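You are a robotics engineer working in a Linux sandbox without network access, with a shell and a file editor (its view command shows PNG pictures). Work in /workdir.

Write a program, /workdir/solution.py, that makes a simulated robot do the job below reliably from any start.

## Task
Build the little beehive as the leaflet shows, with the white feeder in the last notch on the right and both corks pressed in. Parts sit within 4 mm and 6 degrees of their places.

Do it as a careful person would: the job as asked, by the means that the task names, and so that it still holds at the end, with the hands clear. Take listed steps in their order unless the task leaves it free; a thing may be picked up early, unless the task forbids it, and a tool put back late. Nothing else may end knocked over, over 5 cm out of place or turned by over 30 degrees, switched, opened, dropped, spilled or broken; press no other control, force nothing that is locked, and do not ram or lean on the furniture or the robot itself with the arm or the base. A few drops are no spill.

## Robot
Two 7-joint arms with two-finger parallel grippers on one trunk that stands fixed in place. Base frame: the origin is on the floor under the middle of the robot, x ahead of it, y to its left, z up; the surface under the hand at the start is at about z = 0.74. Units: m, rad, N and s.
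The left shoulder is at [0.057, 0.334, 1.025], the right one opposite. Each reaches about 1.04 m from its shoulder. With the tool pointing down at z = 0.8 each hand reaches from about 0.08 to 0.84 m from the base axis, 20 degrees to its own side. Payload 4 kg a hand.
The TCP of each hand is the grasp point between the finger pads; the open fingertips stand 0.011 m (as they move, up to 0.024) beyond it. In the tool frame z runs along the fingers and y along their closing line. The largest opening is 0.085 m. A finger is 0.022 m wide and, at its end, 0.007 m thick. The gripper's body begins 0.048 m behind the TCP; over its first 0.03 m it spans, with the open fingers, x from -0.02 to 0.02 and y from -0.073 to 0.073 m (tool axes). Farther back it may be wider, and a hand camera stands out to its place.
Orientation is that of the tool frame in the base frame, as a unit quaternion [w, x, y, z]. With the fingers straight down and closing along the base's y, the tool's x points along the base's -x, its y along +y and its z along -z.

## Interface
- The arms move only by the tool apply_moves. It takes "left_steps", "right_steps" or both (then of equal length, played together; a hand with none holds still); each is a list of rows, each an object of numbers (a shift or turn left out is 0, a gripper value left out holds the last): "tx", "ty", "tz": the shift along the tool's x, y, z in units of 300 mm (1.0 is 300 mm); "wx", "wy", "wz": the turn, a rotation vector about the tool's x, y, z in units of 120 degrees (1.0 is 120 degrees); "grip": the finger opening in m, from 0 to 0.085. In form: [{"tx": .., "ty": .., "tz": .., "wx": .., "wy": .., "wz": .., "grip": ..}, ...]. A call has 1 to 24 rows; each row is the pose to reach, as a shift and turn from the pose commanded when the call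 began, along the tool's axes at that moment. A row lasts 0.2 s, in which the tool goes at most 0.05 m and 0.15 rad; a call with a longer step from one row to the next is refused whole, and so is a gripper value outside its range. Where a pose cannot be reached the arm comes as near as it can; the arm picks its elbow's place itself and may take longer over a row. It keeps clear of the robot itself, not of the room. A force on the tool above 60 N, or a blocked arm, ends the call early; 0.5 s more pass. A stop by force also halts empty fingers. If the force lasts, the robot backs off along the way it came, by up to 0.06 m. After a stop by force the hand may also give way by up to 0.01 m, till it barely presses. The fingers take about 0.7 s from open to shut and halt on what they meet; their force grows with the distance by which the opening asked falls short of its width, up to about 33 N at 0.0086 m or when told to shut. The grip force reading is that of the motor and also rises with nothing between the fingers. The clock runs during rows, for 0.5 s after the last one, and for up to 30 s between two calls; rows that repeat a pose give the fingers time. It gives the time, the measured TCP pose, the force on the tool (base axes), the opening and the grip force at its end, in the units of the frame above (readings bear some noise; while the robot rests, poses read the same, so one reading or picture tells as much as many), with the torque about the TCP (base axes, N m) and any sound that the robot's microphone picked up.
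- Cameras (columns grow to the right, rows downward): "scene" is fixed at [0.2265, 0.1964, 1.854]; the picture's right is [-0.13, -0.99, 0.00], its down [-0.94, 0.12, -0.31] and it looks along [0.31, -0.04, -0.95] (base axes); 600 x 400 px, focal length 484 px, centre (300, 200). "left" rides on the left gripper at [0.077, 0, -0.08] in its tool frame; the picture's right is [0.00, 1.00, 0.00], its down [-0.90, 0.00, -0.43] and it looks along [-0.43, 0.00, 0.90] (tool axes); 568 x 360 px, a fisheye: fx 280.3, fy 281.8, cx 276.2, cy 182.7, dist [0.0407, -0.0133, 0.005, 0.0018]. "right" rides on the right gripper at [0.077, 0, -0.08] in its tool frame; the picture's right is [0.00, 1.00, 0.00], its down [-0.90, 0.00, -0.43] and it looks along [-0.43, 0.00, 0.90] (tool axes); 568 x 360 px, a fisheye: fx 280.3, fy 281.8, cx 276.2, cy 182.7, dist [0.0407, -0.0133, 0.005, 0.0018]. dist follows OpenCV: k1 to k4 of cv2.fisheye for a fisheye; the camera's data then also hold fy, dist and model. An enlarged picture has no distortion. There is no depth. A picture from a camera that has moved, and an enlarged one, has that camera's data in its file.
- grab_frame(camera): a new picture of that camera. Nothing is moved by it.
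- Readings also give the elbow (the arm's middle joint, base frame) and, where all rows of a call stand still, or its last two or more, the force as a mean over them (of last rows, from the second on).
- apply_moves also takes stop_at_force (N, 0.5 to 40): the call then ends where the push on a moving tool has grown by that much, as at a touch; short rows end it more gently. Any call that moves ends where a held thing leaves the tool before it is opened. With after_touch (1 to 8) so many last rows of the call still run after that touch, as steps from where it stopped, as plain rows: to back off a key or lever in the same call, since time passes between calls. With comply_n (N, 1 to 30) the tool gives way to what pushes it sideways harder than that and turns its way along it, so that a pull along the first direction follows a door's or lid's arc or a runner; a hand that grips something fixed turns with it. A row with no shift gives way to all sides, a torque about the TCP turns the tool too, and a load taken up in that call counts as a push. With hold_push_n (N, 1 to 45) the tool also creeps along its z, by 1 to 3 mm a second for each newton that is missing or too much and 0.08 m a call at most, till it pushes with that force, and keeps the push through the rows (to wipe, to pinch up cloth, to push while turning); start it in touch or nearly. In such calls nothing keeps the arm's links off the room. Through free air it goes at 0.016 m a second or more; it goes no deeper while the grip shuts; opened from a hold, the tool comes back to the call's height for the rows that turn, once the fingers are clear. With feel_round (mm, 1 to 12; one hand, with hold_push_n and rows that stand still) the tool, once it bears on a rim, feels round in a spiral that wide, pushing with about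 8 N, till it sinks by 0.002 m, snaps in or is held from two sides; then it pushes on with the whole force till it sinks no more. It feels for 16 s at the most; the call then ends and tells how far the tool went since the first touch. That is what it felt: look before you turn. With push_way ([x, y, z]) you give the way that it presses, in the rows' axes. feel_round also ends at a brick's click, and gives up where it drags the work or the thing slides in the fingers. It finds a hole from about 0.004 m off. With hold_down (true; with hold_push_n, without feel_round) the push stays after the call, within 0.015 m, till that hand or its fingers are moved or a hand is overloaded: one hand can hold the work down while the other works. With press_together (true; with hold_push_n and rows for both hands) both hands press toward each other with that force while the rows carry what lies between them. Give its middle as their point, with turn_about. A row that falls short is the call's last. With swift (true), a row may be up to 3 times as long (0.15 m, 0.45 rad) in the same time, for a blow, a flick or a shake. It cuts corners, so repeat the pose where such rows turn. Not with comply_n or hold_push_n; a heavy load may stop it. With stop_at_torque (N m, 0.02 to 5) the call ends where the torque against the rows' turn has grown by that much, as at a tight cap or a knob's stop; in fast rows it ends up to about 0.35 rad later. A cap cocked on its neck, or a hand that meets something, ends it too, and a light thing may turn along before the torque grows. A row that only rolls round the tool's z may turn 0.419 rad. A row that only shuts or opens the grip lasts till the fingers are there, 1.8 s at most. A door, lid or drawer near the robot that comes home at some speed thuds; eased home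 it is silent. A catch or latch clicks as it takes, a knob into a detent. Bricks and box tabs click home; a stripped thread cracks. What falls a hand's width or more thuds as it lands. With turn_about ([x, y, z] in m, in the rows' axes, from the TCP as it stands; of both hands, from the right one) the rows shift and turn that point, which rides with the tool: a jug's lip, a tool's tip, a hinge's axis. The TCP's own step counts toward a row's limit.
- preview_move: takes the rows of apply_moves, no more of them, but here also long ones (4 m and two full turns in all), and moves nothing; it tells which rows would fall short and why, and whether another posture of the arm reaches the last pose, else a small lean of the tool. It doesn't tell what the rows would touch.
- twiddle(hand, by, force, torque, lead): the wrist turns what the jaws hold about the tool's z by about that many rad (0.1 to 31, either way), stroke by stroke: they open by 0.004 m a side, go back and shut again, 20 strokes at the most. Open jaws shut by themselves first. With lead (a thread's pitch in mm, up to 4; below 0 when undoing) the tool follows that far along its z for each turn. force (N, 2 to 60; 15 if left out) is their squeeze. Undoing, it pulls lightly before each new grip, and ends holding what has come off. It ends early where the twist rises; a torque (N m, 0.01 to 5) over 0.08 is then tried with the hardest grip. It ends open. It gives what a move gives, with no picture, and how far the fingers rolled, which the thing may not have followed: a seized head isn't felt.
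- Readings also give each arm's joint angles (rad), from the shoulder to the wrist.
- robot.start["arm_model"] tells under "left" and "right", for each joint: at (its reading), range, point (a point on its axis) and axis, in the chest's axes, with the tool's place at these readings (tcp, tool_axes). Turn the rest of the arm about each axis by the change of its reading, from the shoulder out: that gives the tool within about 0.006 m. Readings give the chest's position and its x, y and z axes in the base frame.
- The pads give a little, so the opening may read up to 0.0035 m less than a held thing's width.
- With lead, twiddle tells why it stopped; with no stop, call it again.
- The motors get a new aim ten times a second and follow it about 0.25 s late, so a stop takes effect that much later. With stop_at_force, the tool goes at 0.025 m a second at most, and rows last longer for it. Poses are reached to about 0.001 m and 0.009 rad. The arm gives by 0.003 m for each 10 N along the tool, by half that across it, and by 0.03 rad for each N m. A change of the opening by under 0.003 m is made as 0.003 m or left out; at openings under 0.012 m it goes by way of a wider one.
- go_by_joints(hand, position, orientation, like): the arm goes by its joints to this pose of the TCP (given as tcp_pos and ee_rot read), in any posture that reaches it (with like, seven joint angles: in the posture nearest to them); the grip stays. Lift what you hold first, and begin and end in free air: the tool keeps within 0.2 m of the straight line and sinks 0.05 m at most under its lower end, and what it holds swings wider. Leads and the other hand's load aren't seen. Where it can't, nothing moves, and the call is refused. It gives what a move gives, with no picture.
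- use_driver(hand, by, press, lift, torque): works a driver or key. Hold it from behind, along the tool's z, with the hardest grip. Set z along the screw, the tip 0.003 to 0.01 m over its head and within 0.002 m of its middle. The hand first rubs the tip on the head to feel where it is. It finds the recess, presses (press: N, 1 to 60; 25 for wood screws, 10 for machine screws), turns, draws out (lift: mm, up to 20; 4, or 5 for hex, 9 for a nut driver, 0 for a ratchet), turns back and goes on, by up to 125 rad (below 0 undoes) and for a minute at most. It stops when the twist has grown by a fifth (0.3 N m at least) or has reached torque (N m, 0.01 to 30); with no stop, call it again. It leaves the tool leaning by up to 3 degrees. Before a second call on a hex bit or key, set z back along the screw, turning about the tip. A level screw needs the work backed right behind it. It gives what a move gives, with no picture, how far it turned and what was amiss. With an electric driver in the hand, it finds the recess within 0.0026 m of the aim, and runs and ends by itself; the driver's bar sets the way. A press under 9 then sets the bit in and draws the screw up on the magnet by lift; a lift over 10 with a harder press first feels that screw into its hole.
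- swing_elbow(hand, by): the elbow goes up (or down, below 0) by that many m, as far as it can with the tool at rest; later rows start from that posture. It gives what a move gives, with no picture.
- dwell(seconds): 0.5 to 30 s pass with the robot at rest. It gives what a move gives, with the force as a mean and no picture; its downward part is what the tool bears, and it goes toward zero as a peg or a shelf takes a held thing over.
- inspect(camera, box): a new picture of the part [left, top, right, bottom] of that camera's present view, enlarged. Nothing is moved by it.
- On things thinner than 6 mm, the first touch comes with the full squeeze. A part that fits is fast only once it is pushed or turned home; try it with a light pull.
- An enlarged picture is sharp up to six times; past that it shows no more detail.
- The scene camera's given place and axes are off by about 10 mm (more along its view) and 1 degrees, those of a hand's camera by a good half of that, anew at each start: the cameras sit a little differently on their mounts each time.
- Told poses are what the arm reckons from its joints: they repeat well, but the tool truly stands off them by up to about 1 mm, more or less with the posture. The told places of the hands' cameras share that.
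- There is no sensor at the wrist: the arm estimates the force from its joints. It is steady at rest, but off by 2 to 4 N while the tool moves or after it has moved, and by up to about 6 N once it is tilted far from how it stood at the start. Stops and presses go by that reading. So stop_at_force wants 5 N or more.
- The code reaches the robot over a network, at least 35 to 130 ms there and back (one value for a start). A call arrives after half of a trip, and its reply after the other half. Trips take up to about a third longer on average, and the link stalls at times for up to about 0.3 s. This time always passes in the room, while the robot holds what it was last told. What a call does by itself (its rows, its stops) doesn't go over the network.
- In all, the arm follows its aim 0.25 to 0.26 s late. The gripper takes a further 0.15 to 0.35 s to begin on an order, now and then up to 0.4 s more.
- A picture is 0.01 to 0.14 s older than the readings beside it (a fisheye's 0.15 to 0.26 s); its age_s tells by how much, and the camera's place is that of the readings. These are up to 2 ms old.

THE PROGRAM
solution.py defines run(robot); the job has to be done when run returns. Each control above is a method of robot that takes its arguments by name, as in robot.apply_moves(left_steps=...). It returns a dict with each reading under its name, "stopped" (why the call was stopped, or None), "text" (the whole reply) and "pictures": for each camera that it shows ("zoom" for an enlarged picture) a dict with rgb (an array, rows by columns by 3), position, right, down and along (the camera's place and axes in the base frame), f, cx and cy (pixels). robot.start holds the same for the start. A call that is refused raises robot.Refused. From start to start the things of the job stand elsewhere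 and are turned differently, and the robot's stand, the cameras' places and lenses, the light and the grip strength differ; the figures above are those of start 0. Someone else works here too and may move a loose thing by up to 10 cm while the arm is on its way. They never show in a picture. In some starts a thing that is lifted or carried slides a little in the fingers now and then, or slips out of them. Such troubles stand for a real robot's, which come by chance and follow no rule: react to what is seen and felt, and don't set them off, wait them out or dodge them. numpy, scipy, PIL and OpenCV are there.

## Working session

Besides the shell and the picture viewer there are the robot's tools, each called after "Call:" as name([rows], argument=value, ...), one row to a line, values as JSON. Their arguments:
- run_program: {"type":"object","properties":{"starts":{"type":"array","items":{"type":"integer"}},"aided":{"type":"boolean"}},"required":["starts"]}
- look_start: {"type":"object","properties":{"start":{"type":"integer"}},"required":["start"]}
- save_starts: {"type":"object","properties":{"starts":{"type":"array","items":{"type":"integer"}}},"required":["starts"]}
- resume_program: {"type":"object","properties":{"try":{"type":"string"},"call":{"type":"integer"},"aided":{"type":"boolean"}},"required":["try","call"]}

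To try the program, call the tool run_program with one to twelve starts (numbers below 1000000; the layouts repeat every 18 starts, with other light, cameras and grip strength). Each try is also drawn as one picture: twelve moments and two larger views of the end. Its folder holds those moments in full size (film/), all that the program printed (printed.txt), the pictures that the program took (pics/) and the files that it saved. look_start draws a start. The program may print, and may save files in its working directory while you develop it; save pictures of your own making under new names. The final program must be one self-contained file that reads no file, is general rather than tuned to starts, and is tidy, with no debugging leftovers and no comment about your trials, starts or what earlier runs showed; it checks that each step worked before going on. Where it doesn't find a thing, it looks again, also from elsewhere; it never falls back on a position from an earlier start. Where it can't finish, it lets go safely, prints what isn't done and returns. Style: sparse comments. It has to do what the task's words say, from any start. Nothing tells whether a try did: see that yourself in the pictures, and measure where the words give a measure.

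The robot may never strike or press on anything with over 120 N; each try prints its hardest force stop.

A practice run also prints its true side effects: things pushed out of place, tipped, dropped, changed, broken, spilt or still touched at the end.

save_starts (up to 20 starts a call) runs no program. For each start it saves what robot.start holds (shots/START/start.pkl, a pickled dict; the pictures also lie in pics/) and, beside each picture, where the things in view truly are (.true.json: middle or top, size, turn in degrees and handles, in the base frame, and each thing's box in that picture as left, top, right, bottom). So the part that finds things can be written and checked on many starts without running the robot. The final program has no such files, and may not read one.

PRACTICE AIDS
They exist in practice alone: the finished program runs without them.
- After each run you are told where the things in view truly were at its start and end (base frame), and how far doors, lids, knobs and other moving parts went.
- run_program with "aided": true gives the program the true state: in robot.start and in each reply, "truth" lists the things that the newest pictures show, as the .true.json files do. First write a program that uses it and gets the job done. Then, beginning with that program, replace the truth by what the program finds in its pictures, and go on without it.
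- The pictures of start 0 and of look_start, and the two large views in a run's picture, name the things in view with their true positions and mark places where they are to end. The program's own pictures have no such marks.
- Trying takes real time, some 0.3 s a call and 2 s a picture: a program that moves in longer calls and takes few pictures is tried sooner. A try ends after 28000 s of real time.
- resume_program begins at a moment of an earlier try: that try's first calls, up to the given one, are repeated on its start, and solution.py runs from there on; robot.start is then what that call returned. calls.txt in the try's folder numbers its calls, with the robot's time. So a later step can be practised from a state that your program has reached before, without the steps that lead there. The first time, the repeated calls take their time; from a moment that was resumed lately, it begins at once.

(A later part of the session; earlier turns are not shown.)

```bash
cd /workdir; cat src/f_bench.py src/g_plan.py
```

```text
# ---------------------------------------------------------------- the bench

LOOKOUTS = {"left": ((0.2, 0.62), (0.5, 0.62), (0.74, 0.52), (0.76, 0.28), (0.52, 0.4), (0.33, 0.36), (0.22, 0.12),
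                     (0.42, 0.08), (0.62, 0.12)),
            "right": ((0.28, -0.54), (0.56, -0.5), (0.46, -0.3), (0.28, -0.16), (0.66, -0.14))}
TABLE_TOP = Body("table", pose(EZ * TABLE), Shape(block(OTHER, (-300, 1300), 1000, (-100, 0)), pitch=0))
OPEN = 0.085


class Bench:
    """The two arms, and what their cameras have shown of the things on the table."""

    def __init__(self, robot):
        readings = dict(robot.start)
        self.arms = [Arm(robot, readings, name) for name in HANDS]
        self.things, self.hive, self.spots, self.recounted = [], [], [], False
        self.clutter = TABLE_TOP.put(pose(EZ * (TABLE + 0.16)))

    def other(self, arm):
        return self.arms[arm is self.arms[0]]

    def loose(self, kind):
        return [b for b in self.things if b.kind == kind and b not in self.hive]

    def without(self, *bodies):
        return [b for b in self.things if b not in bodies]

    def robot_parts(self, arm):
        other = self.other(arm)
        return [arm.column, other.column, *other.bodies(other.rest)]

    def park(self, arm):
        if np.abs(arm.joints - arm.rest)[:6].max() > 0.45:
            arm.travel(arm.forward(arm.rest)[0], [TABLE_TOP, self.clutter, *self.things])

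    def go(self, arm, T, part=None):
        self.park(self.other(arm))
        load = part and part.put(inv(arm.pose) @ part.T)
        arm.travel(T, [TABLE_TOP, self.clutter, *self.robot_parts(arm), *self.without(part)], load)

    def look(self, arm):
        return arm.look(self.other(arm).bodies(self.other(arm).joints))

    def look_from(self, arm, spots):
        views = []
        for spot in spots:
            eye = np.array([*spot, 1.2])
            R = arm.facing(eye, 0.35)
            T = pose(eye - R @ LENS, R)
            if arm.solve(T) is not None and room(hand_at(T, OPEN), [self.clutter, *self.robot_parts(arm)]) > 0.04:
                self.go(arm, T)
                views.append(self.look(arm))
        return views

    def rolled_views(self, arm, floor):
        R = arm.facing(floor[:3, 3], 0.25)
        q = arm.solve(pose(floor[:3, 3] - 0.25 * R[:, 2], R))
        views = []
        for q[6] in (2.1, 0.7, -0.7, -2.1):
            self.go(arm, arm.forward(q)[0])
            views.append(self.look(arm))
        return views

    def survey(self):
        """Calibrates both cameras on the floor and finds everything on the table."""
        views, floor = [], None
        for arm in self.arms:
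            for shift in ((0, 0), (0.04, -0.06), (-0.03, 0.06)):
                own = self.look_from(arm, np.add(LOOKOUTS[arm.name], shift))
                arm.camera.balance([v.rgb for v in own])
                floor = find_floor(own) if floor is None else floor
                rolled = [] if floor is None else self.rolled_views(arm, floor)
                floor = calibrate(arm.camera, rolled, own, floor) if rolled else None
                keep("camera", arm.name, arm.camera.mount, arm.camera.cast, floor)  # DEV
                if floor is not None:
                    break
            else:
                raise Trouble("the floor was not found")
            views += own + rolled
        search_all(views, self.things)
        self.hive = self.loose("floor")
        if self.missing():
            views = self.recount(views=views)
        self.clutter, self.spots = survey_ground(views, self.things)
        keep("ground", list(zip(self.clutter.shape.lo, self.clutter.shape.hi, self.clutter.shape.colours)), self.spots)  # DEV

    def missing(self):
        return [kind for kind, count in COUNTS.items() if sum(b.kind == kind for b in self.things) < count]

    def forget_absent(self, views):
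        """Drops the loose things that the pictures show not to be where they were."""
        gone = [b for b in self.without(*self.hive) if absent(b, views, self.without(b))]
        note("absent", [b.kind for b in gone]) if gone else None  # DEV
        self.things = self.without(*gone)
        return gone

    def find_hive(self, views):
        if not self.hive:
            return
        whole, rest = joined(self.hive), self.without(*self.hive)
        if absent(whole, views, rest) or len(best_views(whole, views, rest, 3)) == 3:
            found = [whole] if settle(whole, views, rest).quality > SEEN else search("floor", 1, views, rest, whole.shape)
            if found:
                carry(self.hive, found[0].T)

    def measure_hive(self, arm, tool):
        """Measures the hive with an empty hand, for a part that will hide it."""
        self.go(arm, backed(tool, 0.04))
        whole = joined(self.hive)
        if settle(whole, [self.look(arm)], self.without(*self.hive), 0.3).quality < SEEN - 0.1:
            self.recount(whole.middle)
            raise Trouble("the hive is not where it was")
        note("hive", whole.quality, *shown(whole.T, self.hive[0].T))  # DEV
        carry(self.hive, whole.T)

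    def find_anew(self, part, near=None, *poses):
        self.things, self.hive = self.without(part), [b for b in self.hive if b is not part]
        self.recount(part.middle if near is None else near, hints=[part, *map(part.put, poses)])

    def recount(self, near=None, views=(), hints=()):
        """Looks anew for what has moved or is missing: round a point first, then from all over."""
        rounds = [[(arm, np.add(LOOKOUTS[arm.name], shift)) for arm in self.arms] for shift in ((0.04, 0.07), (-0.04, -0.07))]
        if near is not None:
            ring = near[:2] + np.array([(-0.16, 0), (-0.03, 0.14), (0.1, 0.02), (-0.03, -0.14), (-0.02, 0)])
            rounds.insert(0, [(self.arms[int(near[1] < -0.05)], ring)])
        views, self.recounted = list(views), True
        for arm, spots in itertools.chain(*rounds):
            views += self.look_from(arm, spots)
            self.forget_absent(views)
            self.find_hive(views)
            search_all(views, self.things, self.hive, hints)
            self.hive = self.hive or self.loose("floor")
            note("recount", self.missing())  # DEV
            if not self.missing():
                break
        return views


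# ---------------------------------------------------------------- choosing grasps and places

HOVER, AWKWARD = 0.09, 11
DEPTHS = {"floor": 0, "screen": 6, "post": 14, "side": 120, "back": 120, "front": 120, "gate": 33.5, "frame": 100, "feeder": 100,
          "roof": 24, "cork": 8}
SLOTS = {"screen": ("floor", 2, [at(0, 0, 20)]),
         "post": ("floor", 1, [at(97 * a, 68 * b, DECK, k * PI / 2) for k, (a, b) in enumerate(CORNERS)]),
         "side": ("floor", 2, [at(x, 0, DECK, PI / 2) for x in (100, -100)]),
         "back": ("floor", 2, [at(0, 71, DECK)]),
         "front": ("floor", 1, [at(0, -71, DECK)]),
         "gate": ("front", 1, [at(0, -6.4, 0)]),
         "frame": ("floor", 2, [at(x, 0, DECK + 99.5) for x in NOTCHES[:-1]]),
         "feeder": ("floor", 2, [at(NOTCHES[-1], 0, DECK + 99.5)]),
         "roof": ("floor", 2, [at(0, 0, 122)]),
         "cork": ("roof", 4, [at(70 * s, 34 * s, 26) for s in (1, -1)])}
BERTHS = [*(("strip", "post", at(x, 0, 30) @ pose(R=R), 14) for x in STRIP_SOCKETS for R in spins(4)),
          *(("strip", "gate", at(STRIP_SLOT, 0, 8, a) @ at(0, 1.55), 22) for a in (PI / 2, -PI / 2)),
          *(("rack", "gate", at(x, y, 7, a) @ at(0, 4.6) @ turn(EX * 0.26), 24)
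            for x in (45, -45) for y in (-75, -25, 25, 75) for a in (0, PI))]

Hold = namedtuple("Hold", "cost opening joints")
Job = namedtuple("Job", "cost arm grasp part place take leave")


class Grasp:
    def __init__(self, T, width, cost):
        self.T, self.width, self.cost = T, width, cost
        self.from_behind = abs(T[0, 1]) > 0.9 and apply(T, LENS)[1] > -0.02


def pinches(point, across, width, depth, tilts, cost=0.0, base=None):
    """Grasps that close across a point, reaching depth beyond it, or down to just short of a base plane through it."""
    found = []
    for tilt, sign in itertools.product(tilts, (1, -1)):
        y, z = sign * across, rot(across * np.radians(tilt)) @ -EZ
        tip = np.array(point) + depth * z
        if base is not None:
            tip += (2 + 10.5 * norm(np.cross(z, base)) - depth * z @ base) * base
        found.append(Grasp(pose(tip * MM - fingertip(width * MM) * z, np.c_[np.cross(y, z), y, z]), width * MM, cost))
    return found


@lru_cache(None)
def grasps(kind):
    steep, aslant = (-30, -15, 0, 15, 30), [s * a for a in (40, 50, 60, 75, 90, 105, 120, 135) for s in (1, -1)]
    if kind == "post":
        found = [g for across, side in ((EX, EY), (EY, EX)) for g in pinches(98 * EZ + 2 * side, across, 30, 14, steep)
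                 + pinches(95 * EZ, across, 30, 4, aslant, 0.3) + pinches(55 * EZ, across, 30, 4, aslant, 0.5)]
    elif kind == "gate":
        found = (pinches((0, -3.1, 59), EX, 17.8, 8, range(10, 130, 10), 0, -EY)
                 + [g for y, z, tilt in ((-6.5, 59, 5), (-3.5, 62, 0), (-5, 62, -5), (-7, 62, -10))
                    for g in pinches((0, y, z), EX, 17.8, 8, [tilt], 0.5, -EY)])
        for grasp in found:
            grasp.cost += 0.7 * grasp.from_behind
        found += (pinches((0, -1.5, 56), EX, 45, 5, range(-130, 50, 10), 0.5)
                  + pinches((0, -1.5, 26), EX, 45, 4.5, (-74,), 1.5)
                  + pinches((0, -8.8, 59), EY, 17.6, 7, (*steep, *aslant), 0.3)
                  + [g for s in (1, -1) for g in pinches((14 * s, -1.5, 37), EY, 3.1, 6, s * np.arange(50, 130, 10), 1)])
    elif kind == "cork":
        found = [g for R in spins(6, PI) for g in pinches(9 * EZ, R[0], 30, 7, (*steep, -45, 45), 0, EZ)]
    elif kind in WALLS:
        found = [g for z, depth, cost in ((78, 14, 0), (60, 14, 0.3), (85, 10, 0.5))
                 for g in pinches(z * EZ, EY, 12, depth, steep, cost)]
        for s in (1, -1):
            found += pinches((-15 * s, 0, 90), EY, 12, 8, (40 * s, 45 * s))
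    elif kind == "floor":
        found = pinches((0, 57.75, 14), EY, 62.5, 9, steep)
        found += [g for s in (1, -1) for g in pinches((82 * s, 0, 14), EX, 72, 9, steep, 0.5)]
    elif kind in HANGERS:
        found = pinches(0.5 * EZ, EX, 11.8, 9, steep, 0, EZ)
    else:
        height, width = (34.5, 16) if kind == "roof" else (3.9, 11)
        found = pinches(height * EZ, EY, width, 9, steep, 0, EZ)
    part = Body(kind, np.eye(4))
    hands = [hand_at(grasp.T, grasp.width + 8 * MM) for grasp in found]
    return [grasp for grasp, hand in zip(found, hands) if min(room(hand, [part]), room(part, [hand])) > MM]


class Place:
    """Where a part is set down, in its host's frame, and the offsets (mm) at which it pauses on the way in."""

    def __init__(self, host, local, depth, stops=None, lean=np.zeros(3), fall=0):
        self.host, self.local, self.lean, self.fall = host, at(z=fall) @ local, lean, fall
        self.stops = np.array(stops or [(0, 0, depth + more) for more in (30, 9, 3)]) * MM - fall * MM * EZ

    def aim(self, offset=(0, 0, 0)):
        T = self.host.T @ pose(offset) @ self.local
        return pose(T[:3, 3], rot(self.lean * max(0, 1 + (offset[2] - self.stops[0, 2]) / 0.06)) @ T[:3, :3])

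    def rest(self, kind):
        """The part's pose once it is let go: the gate leans over in the rack's wide slots."""
        return self.aim() @ (at(0, 2.3) @ turn(EX * 0.18) if (kind, self.host.kind) == ("gate", "rack") else at(z=-self.fall))


def empty_slots(kind, hive):
    """For each slot of a kind that is still empty, the ways in which a part may sit in it."""
    holder, turns, poses = SLOTS[kind]
    host, slots = next(b for b in hive if b.kind == holder), []
    for T in poses:
        stops, falls = None, [0]
        if kind == "gate":
            # A hand that reaches over the wall has to let the gate slide the last bit.
            stops, falls = [(0, -18, 65), (0, -4, 46), (0, 0.6, 37)], [0, 16]
        elif kind in HANGERS:
            inward = -2 * round(T[0, 3] / 0.1)
            stops = [(inward, 0, 125), (inward, 0, 38), (inward / 2, 0, 22), (0, 0, 13)]
        # Over a far slot, a flat part leans toward the robot, or the wrist would be out of reach.
        along, point = (host.T @ T)[:3, :2] @ [kind in WALLS, kind in HANGERS], (host.T @ T)[:3, 3] * [1, 1, 0]
        lean = along * (along @ np.cross(unit(point), EZ)) * np.interp(norm(point), (0.66, 0.72), (0, 0.07))
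        if all(gap(host.T @ T, b.T)[0] > 0.012 for b in hive if b.kind == kind):
            slots.append([Place(host, T @ pose(R=R), DEPTHS[kind], stops, lean, fall) for R in spins(turns) for fall in falls])
    return slots


def stations(bench, part):
    """Places where a part can be set down to be taken anew."""
    places, others = [], [bench.clutter, *bench.without(part)]
    for holder, kind, T, depth in BERTHS:
        for host in bench.loose(holder) * (kind == part.kind):
            if room(part.put(host.T @ T), bench.without(part, host)) > 0.012:
                places.append(Place(host, T, depth))
    if part.kind in WALLS + HANGERS:
        return places
    rests = resting(part.shape, [R @ stable(part) for R in spins(8)])
    taken = np.full((1, 3), 9.0)
    for spot in sorted(bench.spots, key=lambda p: norm(p[:2] - [0.45, part.middle[1]])):
        if len(taken) < 6 and np.linalg.norm(taken - spot, axis=1).min() > 0.08:
            poses = [shifted(T, spot * [1, 1, 0]) for T in rests] if clearance(spot[None], np.zeros(1), others) > 0.04 else []
            poses = [T for T in poses if room(part.put(T), others) > 0.02]
            places += [Place(TABLE_TOP, inv(TABLE_TOP.T) @ T, 2) for T in poses]
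            taken = np.vstack([taken, spot]) if poses else taken
    return places


def stable(part):
    """The nearest way in which the part can rest on the bare table."""
    R = part.T[:3, :3]
    ups = np.array([rest[2, :3] for rest in usual_rests(part.kind, part.shape)] + [EX, -EX, EY, -EY] * (part.kind == "post"))
    up = R @ ups[np.argmax(ups @ R[2])]
    return rot(unit(np.cross(up, EZ)) * np.arccos(min(up[2], 1))) @ R


def holds(bench, kind, T, rise, things, among=None, top=None):
    """How each arm and grasp can reach a part at a pose and lift it."""
    found, rooms = {}, {}
    obstacles, robot_parts = [TABLE_TOP, bench.clutter, *things], lru_cache(None)(bench.robot_parts)
    for arm, grasp in itertools.product(bench.arms, grasps(kind)) if among is None else among:
        tool = T @ grasp.T
        if tool[2, 2] > -0.3:
            continue
        way = [tool, backed(tool, HOVER), shifted(tool, rise * EZ) if top is None else top @ grasp.T]
        joints = list(itertools.takewhile(lambda q: q is not None, map(arm.solve, way)))
        if len(joints) < 3 or np.ptp(joints, axis=0).max() > 0.9 or np.abs(joints)[:, 5].min() < 0.25:
            continue
        if grasp not in rooms:
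            rooms[grasp] = finger_room(way, grasp.width, obstacles)
        margin, opening = rooms[grasp]
        if margin > 0.4 * MM and all(room(hand_at(P, OPEN), robot_parts(arm)) > 0.022 for P in way):
            spare = min((joints - arm.limits[:, 0]).min(), (arm.limits[:, 1] - joints).min(), np.min(joints, 0)[3] - 0.24)
            cost = grasp.cost + 2 * (1 + tool[2, 2]) + 0.006 / (margin + MM) + 0.06 / spare
            found[arm, grasp] = Hold(cost, opening, joints[0])
    return found


def finger_room(way, width, obstacles):
    """The hand's least clearance on its way in and out, and the opening that leaves the most."""
    tool, hover, lifted = way
    most = min(room(hand_at(T, width), obstacles, 0.012) for T in (tool, between(tool, lifted, 0.5), lifted))
    best = (0, 0)
    if most > 0 and room(hand_at(hover, OPEN), obstacles) > 0.01:
        for spare in (0.024, 0.016, 0.01, 0.007, 0.004):
            if spare / 2 > best[0] < most:
                hands = [hand_at(backed(tool, far), width + spare) for far in (0, 0.02, 0.05)]
                best = max(best, (min(room(hand, obstacles, min(most, spare / 2)) for hand in hands), width + spare))
    return best


def least_cost(found):
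    return min((hold.cost for hold in found.values()), default=99)


def cheapest(jobs):
    return min(filter(None, jobs), key=lambda job: job.cost, default=None)


def pair_up(part, takes, place, leaves):
    return [Job(take.cost + leaves[key].cost + 0.05 * norm(take.joints - leaves[key].joints), *key, part, place,
                take.opening, leaves[key].opening) for key, take in takes.items() if key in leaves]


def lift_of(part):
    """How far a part has to rise to come clear of what it stands in."""
    return 0.045 if part.kind in WALLS and part.bottom < TABLE + 0.015 else DEPTHS[part.kind] * MM + 0.02


def reach(bench, kind, place, things, among=None):
    found = holds(bench, kind, place.aim(), 0, things, among, place.aim(place.stops[0]))
    # To a camera behind the gate, the front wall hides its rails.
    blind = 9 * (place.host.kind == "front")
    return {key: hold._replace(cost=hold.cost + blind * key[1].from_behind + 0.1 * place.fall) for key, hold in found.items()}


def plan(bench, parts, slots):
    """The next carry toward filling one of the slots."""
    astray = [part for part in parts if any(gap(part.T, slot[0].aim())[0] < 0.02 for slot in slots)]
    kind, parts = parts[0].kind, astray or parts
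    takes = {part: holds(bench, kind, part.T, lift_of(part), bench.without(part)) for part in parts}
    leaves = {place: reach(bench, kind, place, bench.without(*astray)) for slot in slots for place in slot}
    jobs = [[cheapest(job for place in slot for job in pair_up(part, takes[part], place, leaves[place])) for slot in slots]
            for part in parts]
    costs = np.array([[job.cost if job else 99 for job in row] for row in jobs])
    direct = cheapest(jobs[i][j] for i, j in zip(*linear_sum_assignment(costs)))
    if direct and direct.cost < AWKWARD:
        return direct
    return cheapest([direct, *(detour(bench, part, takes[part], leaves.values(), bench.without(part)) for part in parts)])


def detour(bench, part, takes, leaves, later):
    """A carry to a station from which the part can go on; later are the things that will stand around by then."""
    def again(place, among=None):
        return holds(bench, part.kind, place.rest(part.kind), lift_of(part), later, among)
    onward, best = {}, None
    places = [p for p in (stations(bench, part) if takes else []) if apart(p.rest(part.kind), part.T, 0.01, 0.3)]
    for key, hold in itertools.chain(*(found.items() for found in leaves)):
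        onward[key] = min(hold.cost, onward.get(key, np.inf))
    for _ in range(2):
        remaining = {place: min(hold.cost + onward[key] for key, hold in found.items())
                     for place in places for found in [again(place, onward)] if found}
        for place, cost in remaining.items():
            jobs = pair_up(part, takes, place, reach(bench, part.kind, place, bench.without(part), takes))
            best = cheapest([best, *(job._replace(cost=job.cost + cost) for job in jobs)])
        if best and best.cost < AWKWARD + 2:
            break
        onward = {}
        for place in sorted(remaining, key=remaining.get)[:10]:
            for key, hold in again(place).items():
                onward[key] = min(hold.cost + remaining[place], onward.get(key, np.inf))
    return best
```

```bash
cd /workdir; cat src/h_build.py src/z_dev.py
```

```text
# ---------------------------------------------------------------- carrying a part

IN_HAND, ON_TABLE = (0.0015, 0.0005, 0.001, 0.005, 0.02, 0.005), (0.002, 0.002, 0.0008, 0.002, 0.002, 0.01)
SLIDES = [k * np.array([0.003, 0, 0.004, 0, 0.06, 0]) for k in (1, 2.5, 4)]
NUDGES = ((0, 0), (0, 0), (0, 1), (1, 0), (-1, 0), (0, -1), (1, 2), (-1, -2))


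def sideways(part, T):
    """How far the part's underside lies beside where it would at that pose."""
    shape = part.shape
    corners = shape.middle + shape.half * np.array([(a, b, -1) for a, b in CORNERS])
    return np.linalg.norm((apply(T, corners) - apply(part.T, corners))[:, :2], axis=1).max()


def lowest_tip(R):
    """From the TCP to where the closed fingertips first touch a level face."""
    return R[:3, :3] @ [-np.clip(0.06 * R[2, 0], -0.009, 0.009), 0, fingertip(0)]


def refit(belief, view, others, shifts=(), spreads=(), enough=0.7):
    """Fits one body to a picture; if that is poor, shifted starts and ever wider searches compete, at a handicap."""
    body, start, trials = belief.body, belief.body.T, []

    def attempt(T, handicap, spread=None):
        body.T = T
        if spread is not None:
            polish(body, [view], others, spread, belief.axes, belief.pivot, 6, int(2e5 * spread[0]))
        fit([Belief(body, belief.doubt, belief.axes, belief.pivot) if trials else belief], [view], others, (2, 1.5, 1, 0.7, 0.7))
        trials.append((evidence(body, [view], others), handicap, body.T))
        marks, _, body.T = max(trials, key=lambda t: (t[0] - 0.3).sum() / (len(trials[0][0]) + 8) - t[1])
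        body.quality = marks.sum() / (len(marks) + 8)
    attempt(start, 0)
    for shift in shifts if body.quality < enough + 0.15 else ():
        attempt(shifted(start, shift), 0.1)
    for spread in spreads:
        if body.quality < enough:
            attempt(start, 0.14 if shifts else 0.05, spread)


class Carry:
    """One job: a part is taken, brought over its place, let in and released."""

    def __init__(self, bench, job):
        self.bench, self.job = bench, job
        self.arm, self.part, self.grasp = job.arm, job.part, job.grasp
        self.origin, self.taken, self.held = None, None, None

    def spot(self, wide):
        """Looks at the part where it stands."""
        view, others = self.bench.look(self.arm), self.bench.without(self.part)
        seen = self.part.put(self.part.T)
        refit(Belief(seen, wide * np.array([0.002, 0.002, 0.001, 0.015, 0.015, 0.04])), view, others)
        for free in (False, True):
            if seen.quality < SURE + 0.06 or wide == 1 and not free:
                trial = settle(self.part.put(self.part.T), [view], others, wide, free)
                if trial.quality > seen.quality + (0.05 if gap(trial.T, seen.T)[1] < 1 else -0.03):
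                    seen = trial
        note("spot", self.part.kind, round(seen.quality, 2), *shown(seen.T, self.part.T))  # DEV
        keep("scene", [(b.kind, b.T) for b in [seen, *others]])  # DEV
        if seen.quality < CLOSE:
            raise Lost(f"the {self.part.kind} is not where it was")
        self.part.T = seen.T
        return view

    def approach(self):
        """Hovers over the part; tells whether a close look bears out the plan."""
        before = self.part.T
        self.bench.go(self.arm, backed(before @ self.grasp.T, HOVER))
        view, trusted, self.bench.recounted = self.spot(1.0), self.bench.recounted, False
        if not trusted and self.bench.forget_absent([view]):
            self.bench.recount(self.part.middle)
            return False
        return self.still_fits(before)

    def still_fits(self, before):
        found = holds(self.bench, self.part.kind, self.part.T, lift_of(self.part), self.bench.without(self.part),
                      [(self.arm, self.grasp)])
        for hold in found.values():
            self.job = self.job._replace(take=hold.opening)
        return bool(found) and gap(before, self.part.T)[1] < 0.4

    def take(self):
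        arm, part = self.arm, self.part
        arm.grip(self.job.take)
        for far in (0.04, 0.034, 0.012, 0):
            aim = backed(part.T @ self.grasp.T, far)
            if not arm.feel(aim, pace=0.005 if far else 0.002) and gap(arm.pose, aim)[0] > 3 * MM:
                raise Trouble(f"the fingers met something beside the {part.kind}")
            if far == 0.04:
                before = part.T
                self.spot(0.4)
                if apart(before, part.T, 0.002, 0.03) and not self.still_fits(before):
                    raise Trouble(f"the {part.kind} lies otherwise than it seemed")
        arm.grip(0)
        if abs(arm.opening - self.grasp.width) > min(3.5 * MM, 0.7 * self.grasp.width):
            raise Trouble(f"the fingers did not close on the {part.kind}")
        error = inv(arm.pose) @ part.T @ self.grasp.T
        self.taken = self.held = pose(error[:3, 3] * [1, 0, 1], rot(rotvec(error) * EY)) @ inv(self.grasp.T)
        part.T = arm.pose @ self.held
        self.origin = Place(TABLE_TOP, inv(TABLE_TOP.T) @ part.T, lift_of(part) / MM - 20)
        top = shifted(arm.pose, lift_of(part) * EZ)
        if not (arm.feel(top, force=12) or arm.feel(top, force=12)):
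            raise Trouble(f"the {part.kind} does not come free")

    def check_grip(self):
        if self.arm.opening < 0.5 * self.grasp.width:
            raise Slipped(f"the {self.part.kind} slipped out")
        self.part.T = self.arm.pose @ self.held

    def sight(self, place, wide=False, enough=0.7):
        """Measures the held part, which may have slid, and its place in one picture."""
        self.check_grip()
        bench, part, tool = self.bench, self.part, self.arm.pose
        view = bench.look(self.arm)
        pads = apply(tool, (fingertip(self.grasp.width) - 0.008) * EZ)
        before = part.T, place.aim()  # DEV
        drops = [far * MM * unit(tool[:3, :3] @ (tool[2, :3] * [-1, 0, -1])) for far in (3, 6, 9, 12, 15, 18, 22)]
        refit(Belief(part, IN_HAND, tool[:3, :3], pads, tool @ self.taken), view, bench.without(part), drops, SLIDES, enough)
        self.held = inv(tool) @ part.T
        if apart(self.held, self.taken, 0.003, 0.04):
            note("SLID", part.kind, *shown(self.held @ self.grasp.T, self.taken @ self.grasp.T))  # DEV
            self.taken = self.held
        group = bench.hive if place.host in bench.hive else [place.host]
        if place.host is not TABLE_TOP and part.kind != "roof":
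            whole = joined(group)
            refit(Belief(whole, ON_TABLE, pivot=place.aim()[:3, 3], T=levelled(whole.T)), view, bench.without(*group),
                  spreads=[(0.004, 0.004, 0, 0, 0, 0.02)] * wide)
            note("   host", round(whole.quality, 2), *shown(whole.T @ inv(group[0].T) @ before[1], before[1]))  # DEV
            if wide and whole.quality < CLOSE - 0.05:
                raise Trouble(f"the {place.host.kind} is not where it was")
            carry(group, whole.T)
            if place.host is not group[0]:
                refit(Belief(place.host, (0.001, 0.001, 0.0002, 0.003, 0.001, 0.005), pivot=place.aim()[:3, 3]), view,
                      bench.without(place.host))
        note("   held", round(part.quality, 2), *shown(part.T, before[0]), "off", *shown(part.T, place.aim()))  # DEV
        keep("scene", [(b.kind, b.T) for b in bench.things])  # DEV
        keep("held", part.kind, self.held, self.taken, self.grasp.width)  # DEV

    def tool_at(self, place, offset):
        return place.aim(offset) @ inv(self.held)

    def line_up(self, place, stops):
        for k, stop in enumerate(stops):
            for attempt in range(4):
                if (k or attempt) and not self.arm.feel(self.tool_at(place, stop), pace=0.004):
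                    return False
                self.sight(place, wide=k == 0)
                if sideways(self.part, place.aim(stop)) < (0.6 if k == len(stops) - 1 else 1.5 if k else 3) * MM:
                    break
        return True

    def let_in(self, place, mouth):
        """Lowers the part from just above its mouth; tells whether it came down to its seat."""
        top, slack = mouth[2], {"screen": 0.003, "cork": 0.005}.get(self.part.kind, 0.004)
        levels = [(top - 0.011, 0.0015), *((z, 0.005) for z in np.linspace(top - 0.011, 0.005, int(top / 0.04) + 2)[1:])]
        for level, pace in (levels if top > 0.02 else []) + [(-0.0035, 0.0015)]:
            aim = self.tool_at(place, np.r_[mouth[:2], level])
            for push in (TOUCH, TOUCH + 5):
                self.arm.feel(aim, pace=pace, force=push)
                self.check_grip()
                note("   down", self.height(place) / MM) if level < 0 else None  # DEV
                if self.height(place) < max(level, 0) + slack:
                    break
            else:
                return False
            self.sight(place, enough=0.5)
        return self.height(place) < slack + MM

    def height(self, place):
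        return self.part.T[2, 3] - place.aim()[2, 3]

    def bring(self, place):
        self.check_grip()
        self.bench.go(self.arm, self.tool_at(place, place.stops[0]), self.part)
        for nudge in NUDGES:
            stops = place.stops + place.local[:3, :2] @ nudge * [MM, MM, 0]
            if self.line_up(place, stops) and self.let_in(place, stops[-1]):
                return
            self.check_grip()
            note("RETRY", self.part.kind, self.height(place))  # DEV
            self.arm.feel(shifted(self.arm.pose, (stops[0, 2] - self.height(place)) * EZ), force=15)
        raise Trouble(f"the {self.part.kind} does not go in")

    def release(self, opening):
        self.held = None
        if self.arm.force[2] > TOUCH:
            self.arm.move(self.arm.pose)
        self.arm.grip(opening)
        if room(hand_at(self.arm.pose, OPEN), [TABLE_TOP, *self.bench.things]) < 0.05:
            clear = backed(self.arm.pose, HOVER)
            self.arm.feel(backed(self.arm.pose, 0.03), force=10)
            self.arm.move(clear)
        self.arm.grip(OPEN)

    def check_seat(self):
        """Looks where the released part stayed, and which way round."""
        part, aim = self.part, self.part.T
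        view, others = self.bench.look(self.arm), self.bench.without(part)
        trials = [part.put(T) for T in (look_alikes(part.put(aim))[:4] if part.kind in ("post", "front") else [aim])]
        for trial in trials:
            refit(Belief(trial, (0.002, 0.002, 0.002, 0.01, 0.01, 0.02)), view, others)
        seen = max(trials, key=lambda t: (evidence(t, [view], others) - 0.4).sum() + 8 * (t is trials[0]))
        note("SITS", part.kind, round(gap(seen.T, aim)[0] / MM, 1), round(seen.quality, 2), self.arm.readings["clock"], *shown(seen.T, aim))  # DEV
        keep("scene", [(b.kind, b.T) for b in [seen, *others]])  # DEV
        if seen.quality < SEEN:
            raise Lost(f"the {part.kind} is not seen in its place")
        part.T = seen.T

    def run(self):
        place = self.job.place
        self.take()
        self.bring(place)
        self.release(self.job.leave)
        self.part.T = place.rest(self.part.kind)
        if place.host in self.bench.hive:
            self.check_seat()

    def holding(self):
        return self.held is not None and self.arm.opening > 0.5 * self.grasp.width

    def abandon(self):
        """Sets a held part back where it came from, and frees the hand."""
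        with contextlib.suppress(Trouble):
            if self.holding():
                self.bring(self.origin)
                self.release(self.job.take)
        with contextlib.suppress(Trouble):
            if self.holding():
                self.arm.feel(shifted(self.arm.pose, (TABLE - self.arm.pose[2, 3]) * EZ))
                self.part.T = self.arm.pose @ self.held
        if self.arm.opening < OPEN - 0.003:
            self.release(self.job.take)


# ---------------------------------------------------------------- the whole job

def perform(bench, job):
    """Tries a job; tells whether it went without trouble."""
    note("JOB", job.part.kind, job.part.middle, "to", job.place.host.kind, job.arm.name, round(job.cost, 1), job.grasp.width,  # DEV
         np.degrees(np.arccos([-(T @ job.grasp.T)[2, 2] for T in (job.part.T, job.place.aim())])).round())  # DEV
    carrying = Carry(bench, job)
    try:
        if job.part.kind == "roof":
            bench.measure_hive(job.arm, job.place.aim(job.place.stops[0]) @ job.grasp.T)
        if not carrying.approach():
            return False
        carrying.run()
        return True
    except Trouble as trouble:
        note("TROUBLE", trouble)  # DEV
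        if isinstance(trouble, Lost):
            last = job.arm.pose[:3, 3] if isinstance(trouble, Slipped) else job.part.middle
            carrying.release(job.take)
            bench.find_anew(job.part, last, job.place.rest(job.part.kind))
        else:
            carrying.abandon()
            job.grasp.cost += 0.4
            bench.find_anew(job.part)
            if carrying.origin:
                bench.recount(job.place.aim()[:3, 3])
        return False


def drag_clear(bench, part):
    """Slides a part, under the closed fingertips, toward where the fingers can get round it."""
    others, options = [bench.clutter, *bench.without(part)], []
    faces = apply(part.T, part.shape.face)
    spread = np.linalg.norm((faces - part.middle)[:, :2], axis=1)
    top, now = max(faces[spread < spread.min() + 0.005], key=lambda p: p[2]), min(room(part, others), MM)
    for way in (0.025 * R[0] for R in spins(12)):
        free = min(room(part.put(shifted(part.T, way * share)), others) for share in (0.3, 0.6, 1))
        if free < now - 0.5 * MM or np.linalg.norm((bench.spots - top - way)[:, :2], axis=1).min() > 0.06:
            continue
        after = least_cost(holds(bench, part.kind, shifted(part.T, way), lift_of(part), others))
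        for arm, roll in itertools.product(bench.arms, spins(12)):
            for tilt in (0, 0.3, 0.6):
                R = arm.facing(top, tilt) @ roll
                T = pose(top - lowest_tip(R), R)
                margin = min(room(hand_at(shifted(T, d), 0), others, 0.012) for d in (0, way, 0.04 * EZ))
                if margin > 3 * MM and all(arm.solve(shifted(T, d)) is not None for d in (0, way, 0.06 * EZ, way + 0.06 * EZ)):
                    options.append((min(after, 6) + tilt + 0.01 / margin - 40 * free, arm, T, way))
                    break
    if not options:
        raise Trouble(f"no way was found to take the {part.kind}")
    _, arm, T, way = min(options, key=lambda option: option[0])
    note("DRAG", way)  # DEV
    bench.go(arm, shifted(T, 0.06 * EZ))
    arm.grip(0)
    arm.feel(shifted(T, 0.008 * EZ))
    arm.feel(shifted(T, -0.008 * EZ), pace=0.001)
    arm.feel(shifted(arm.pose, -MM * EZ), shifted(arm.pose, way - MM * EZ), pace=0.003, force=20)
    arm.move(shifted(T, way + 0.06 * EZ))
    arm.grip(OPEN)


def outlook(bench, kind, T):
    """What will stand on the table when a kind's turn comes, with the floor at that pose, and the kind's slots."""
    hive = [Body("floor", T)]
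    for earlier in itertools.takewhile(kind.__ne__, SLOTS):
        hive += [Body(earlier, slot[0].aim()) for slot in empty_slots(earlier, hive)]
    gone = {kind, *(b.kind for b in hive)}
    return hive + [b for b in bench.things if b.kind not in gone], empty_slots(kind, hive)


def in_reach(bench, T, spare):
    """Whether the arms can fill all slots of a hive that stands at that pose, or a little farther off."""
    for kind in ("gate", "back", "front", "side", *HANGERS, "roof"):
        later, slots = outlook(bench, kind, shifted(T, spare * EX))
        among = None
        for part in bench.loose(kind)[:1] * (kind != "gate"):
            among = holds(bench, kind, part.T, lift_of(part), later) or None
        if not all(any(least_cost(reach(bench, kind, place, later, among)) < 8 for place in slot) for slot in slots):
            return False
    return True


def draw_near(bench):
    """Sets the floor a little nearer if a slot of the hive would be out of reach."""
    for _ in range(3):
        floor = bench.hive[0]
        if in_reach(bench, floor.T, 0.002):
            return
        others = bench.without(floor)
        takes, job = holds(bench, "floor", floor.T, lift_of(floor), others), None
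        moves = itertools.product((0.015, 0.03, 0.044, 0.07, 0.1), (0, 0.5, -0.5, 1, -1, 1.5, -1.5), (0, 0.2, -0.2, 0.45, -0.45))
        for far, heading, angle in sorted(moves, key=lambda move: move[0] + 0.05 * abs(move[2])):
            T = nudged(levelled(floor.T), np.r_[-far * rot(EZ * heading)[0], EZ * angle], floor.T[:3, 3])
            if room(floor.put(T), others) > 0.008 and in_reach(bench, T, 0.012):
                place = Place(TABLE_TOP, inv(TABLE_TOP.T) @ T, 2)
                job = cheapest(pair_up(floor, takes, place, reach(bench, "floor", place, others, takes)))
                if job:
                    break
        if not job:
            return
        if perform(bench, job):
            bench.find_anew(floor)
        if not bench.hive:
            raise Trouble("the floor was not found")


def clear_early(bench, kind):
    """Moves small parts aside if the growing hive would shut them in, or if they rest on the walls."""
    for _ in range(4):
        (later, slots), jobs = outlook(bench, kind, bench.hive[0].T), []
        for part in bench.loose(kind):
            now, then = (holds(bench, kind, part.T, lift_of(part), things) for things in (bench.without(part), later))
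            if least_cost(then) > least_cost(now) + 0.5 or room(part, [b for b in bench.things if b.kind in WALLS]) < 2 * MM:
                jobs.append(detour(bench, part, now, [reach(bench, kind, place, later) for place in slots[0]], later))
        if not any(jobs):
            return
        perform(bench, cheapest(jobs))


def tick_off(bench, kind):
    """Counts the parts that were seen in their slots as built in; gives the slots that are still empty."""
    for part, place in itertools.product(bench.loose(kind), itertools.chain(*empty_slots(kind, bench.hive))):
        aim = place.rest(kind)
        if kind == "cork":
            aim = pose(aim[:3, 3], rot(EZ * yaw_of(part.T)))
        if part not in bench.hive and not apart(part.T, aim, 0.007 if kind == "cork" else 0.0035, 0.09):
            part.T = aim
            bench.hive.append(part)
    return empty_slots(kind, bench.hive)


def fill(bench, kind):
    stuck = False
    for _ in range(8 + 4 * COUNTS[kind]):
        slots = tick_off(bench, kind)
        if not slots:
            return
        if not bench.loose(kind):
            bench.recount()
        if not bench.loose(kind):
            raise Trouble(f"a {kind} was not found")
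        job = plan(bench, bench.loose(kind), slots[:1] if kind == "frame" else slots)
        if job:
            perform(bench, job)
        else:
            if stuck and kind not in WALLS + HANGERS:
                drag_clear(bench, bench.loose(kind)[0])
            bench.find_anew(bench.loose(kind)[0])
        stuck = not job
    if tick_off(bench, kind):
        raise Trouble(f"too many tries with the {kind}")


def press(bench, cork):
    """Presses a cork with the closed fingertips until it snaps home, or sinks no further."""
    others = bench.without(cork)
    found = holds(bench, "cork", cork.T, 0.04, others)
    if not found:
        raise Trouble("a cork is out of reach")
    arm, grasp = min(found, key=lambda key: found[key].cost + 10 * key[1].T[2, 2])
    for force in (32, 32, 40, 40):
        hover = backed(cork.T @ grasp.T, HOVER)
        bench.go(arm, hover)
        seen = settle(cork.put(cork.T), [bench.look(arm)], others, 0.6)
        if seen.quality < CLOSE:
            bench.recount(cork.middle)
            continue
        top = pose(np.r_[seen.T[:2, 3], cork.T[2, 3] + 0.022] - lowest_tip(hover), hover[:3, :3])
        arm.grip(0)
        arm.move(shifted(top, 0.016 * EZ))
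        firm = not arm.feel(shifted(top, -0.03 * EZ), pace=0.002, force=force)
        snapped, proud = "snap" in arm.heard, arm.pose[2, 3] - top[2, 3]
        note("pressed", firm, snapped, (arm.pose[:3, 3] - top[:3, 3]) / MM)  # DEV
        arm.move(shifted(top, 0.016 * EZ), hover)
        arm.grip(OPEN)
        if snapped or firm and force == 40 and proud < 3 * MM:
            return
    raise Trouble("a cork is not pressed home")


def run(robot):
    bench, problem = Bench(robot), None
    try:
        bench.survey()
        note("FOUND", *(f"{b.kind} {b.quality:.2f}" for b in bench.things if b.quality < 0.66), bench.missing())  # DEV
        keep("scene", [(b.kind, b.T) for b in bench.things])  # DEV
        draw_near(bench)
        for kind in ("gate", "cork"):
            clear_early(bench, kind)
        for kind in SLOTS:
            fill(bench, kind)
        for cork in bench.hive[:-3:-1]:
            press(bench, cork)
    except Trouble as trouble:
        problem = trouble
    for arm in bench.arms:
        with contextlib.suppress(Trouble):
            bench.park(arm)
    left = [f"{n} x {kind}" for kind in SLOTS for n in [COUNTS[kind] - sum(b.kind == kind for b in bench.hive)] if n]
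    print(f"Stopped: {problem}. Not done: {', '.join([*left, 'pressing the corks'])}." if problem else "The hive is built.")
import pickle as _pk
np.set_printoptions(precision=3, suppress=True, linewidth=220, legacy="1.25")
_LOG = open("log.txt", "w"); _KEEP = open("keep.pkl", "wb"); _N = {"pic": 0, "call": 0, "t": time.time()}
def note(*a): print(*a, file=_LOG, flush=True)
def keep(*a): _pk.dump((_N["pic"] - 1, *a), _KEEP); _KEEP.flush()
def trace(arm, control, arguments, reply):
    _N["call"] += 1
    if control == "inspect":
        _N["pic"] += 1
        keep("view", arm.name, arm.pose, arm.opening, reply.get("truth"))
        note(f"   #{_N['call']} pic {_N['pic'] - 1}")
        return
    odd = [f"{k}={str(v)[:90]}" for k, v in reply.items() if "reach" in k]
    if reply.get("heard"): note("SOUND", repr(reply["heard"]))
    rows = arguments.get(arm.name + "_steps", [{}])
    what = "jgo" if control == "go_by_joints" else f"grip {rows[0]['grip']:.3f}" if "grip" in rows[0] else "move" + "".join(f" {k[:9]}={v}" for k, v in arguments.items() if "steps" not in k and "way" not in k)
    note(f"   #{_N['call']} {reply['clock']:.0f}s/{time.time() - _N['t']:.0f} {arm.name[0]} {what}", (arm.pose[:3, 3] * 1000).round(1), "F", arm.force, "o", arm.opening,
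         *(["q", arm.joints.round(2)] if what == "jgo" else []), *(["STOP", reply["stopped"][:60]] if reply["stopped"] else []), *odd)
def shown(A, B): return ((A[:3, 3] - B[:3, 3]) * 1000).round(1), np.degrees(rotvec(A @ inv(B))).round(1)
_run = run
def run(robot):
    try: _run(robot)
    except Exception:
        import traceback; note("CRASH", traceback.format_exc()); raise
```

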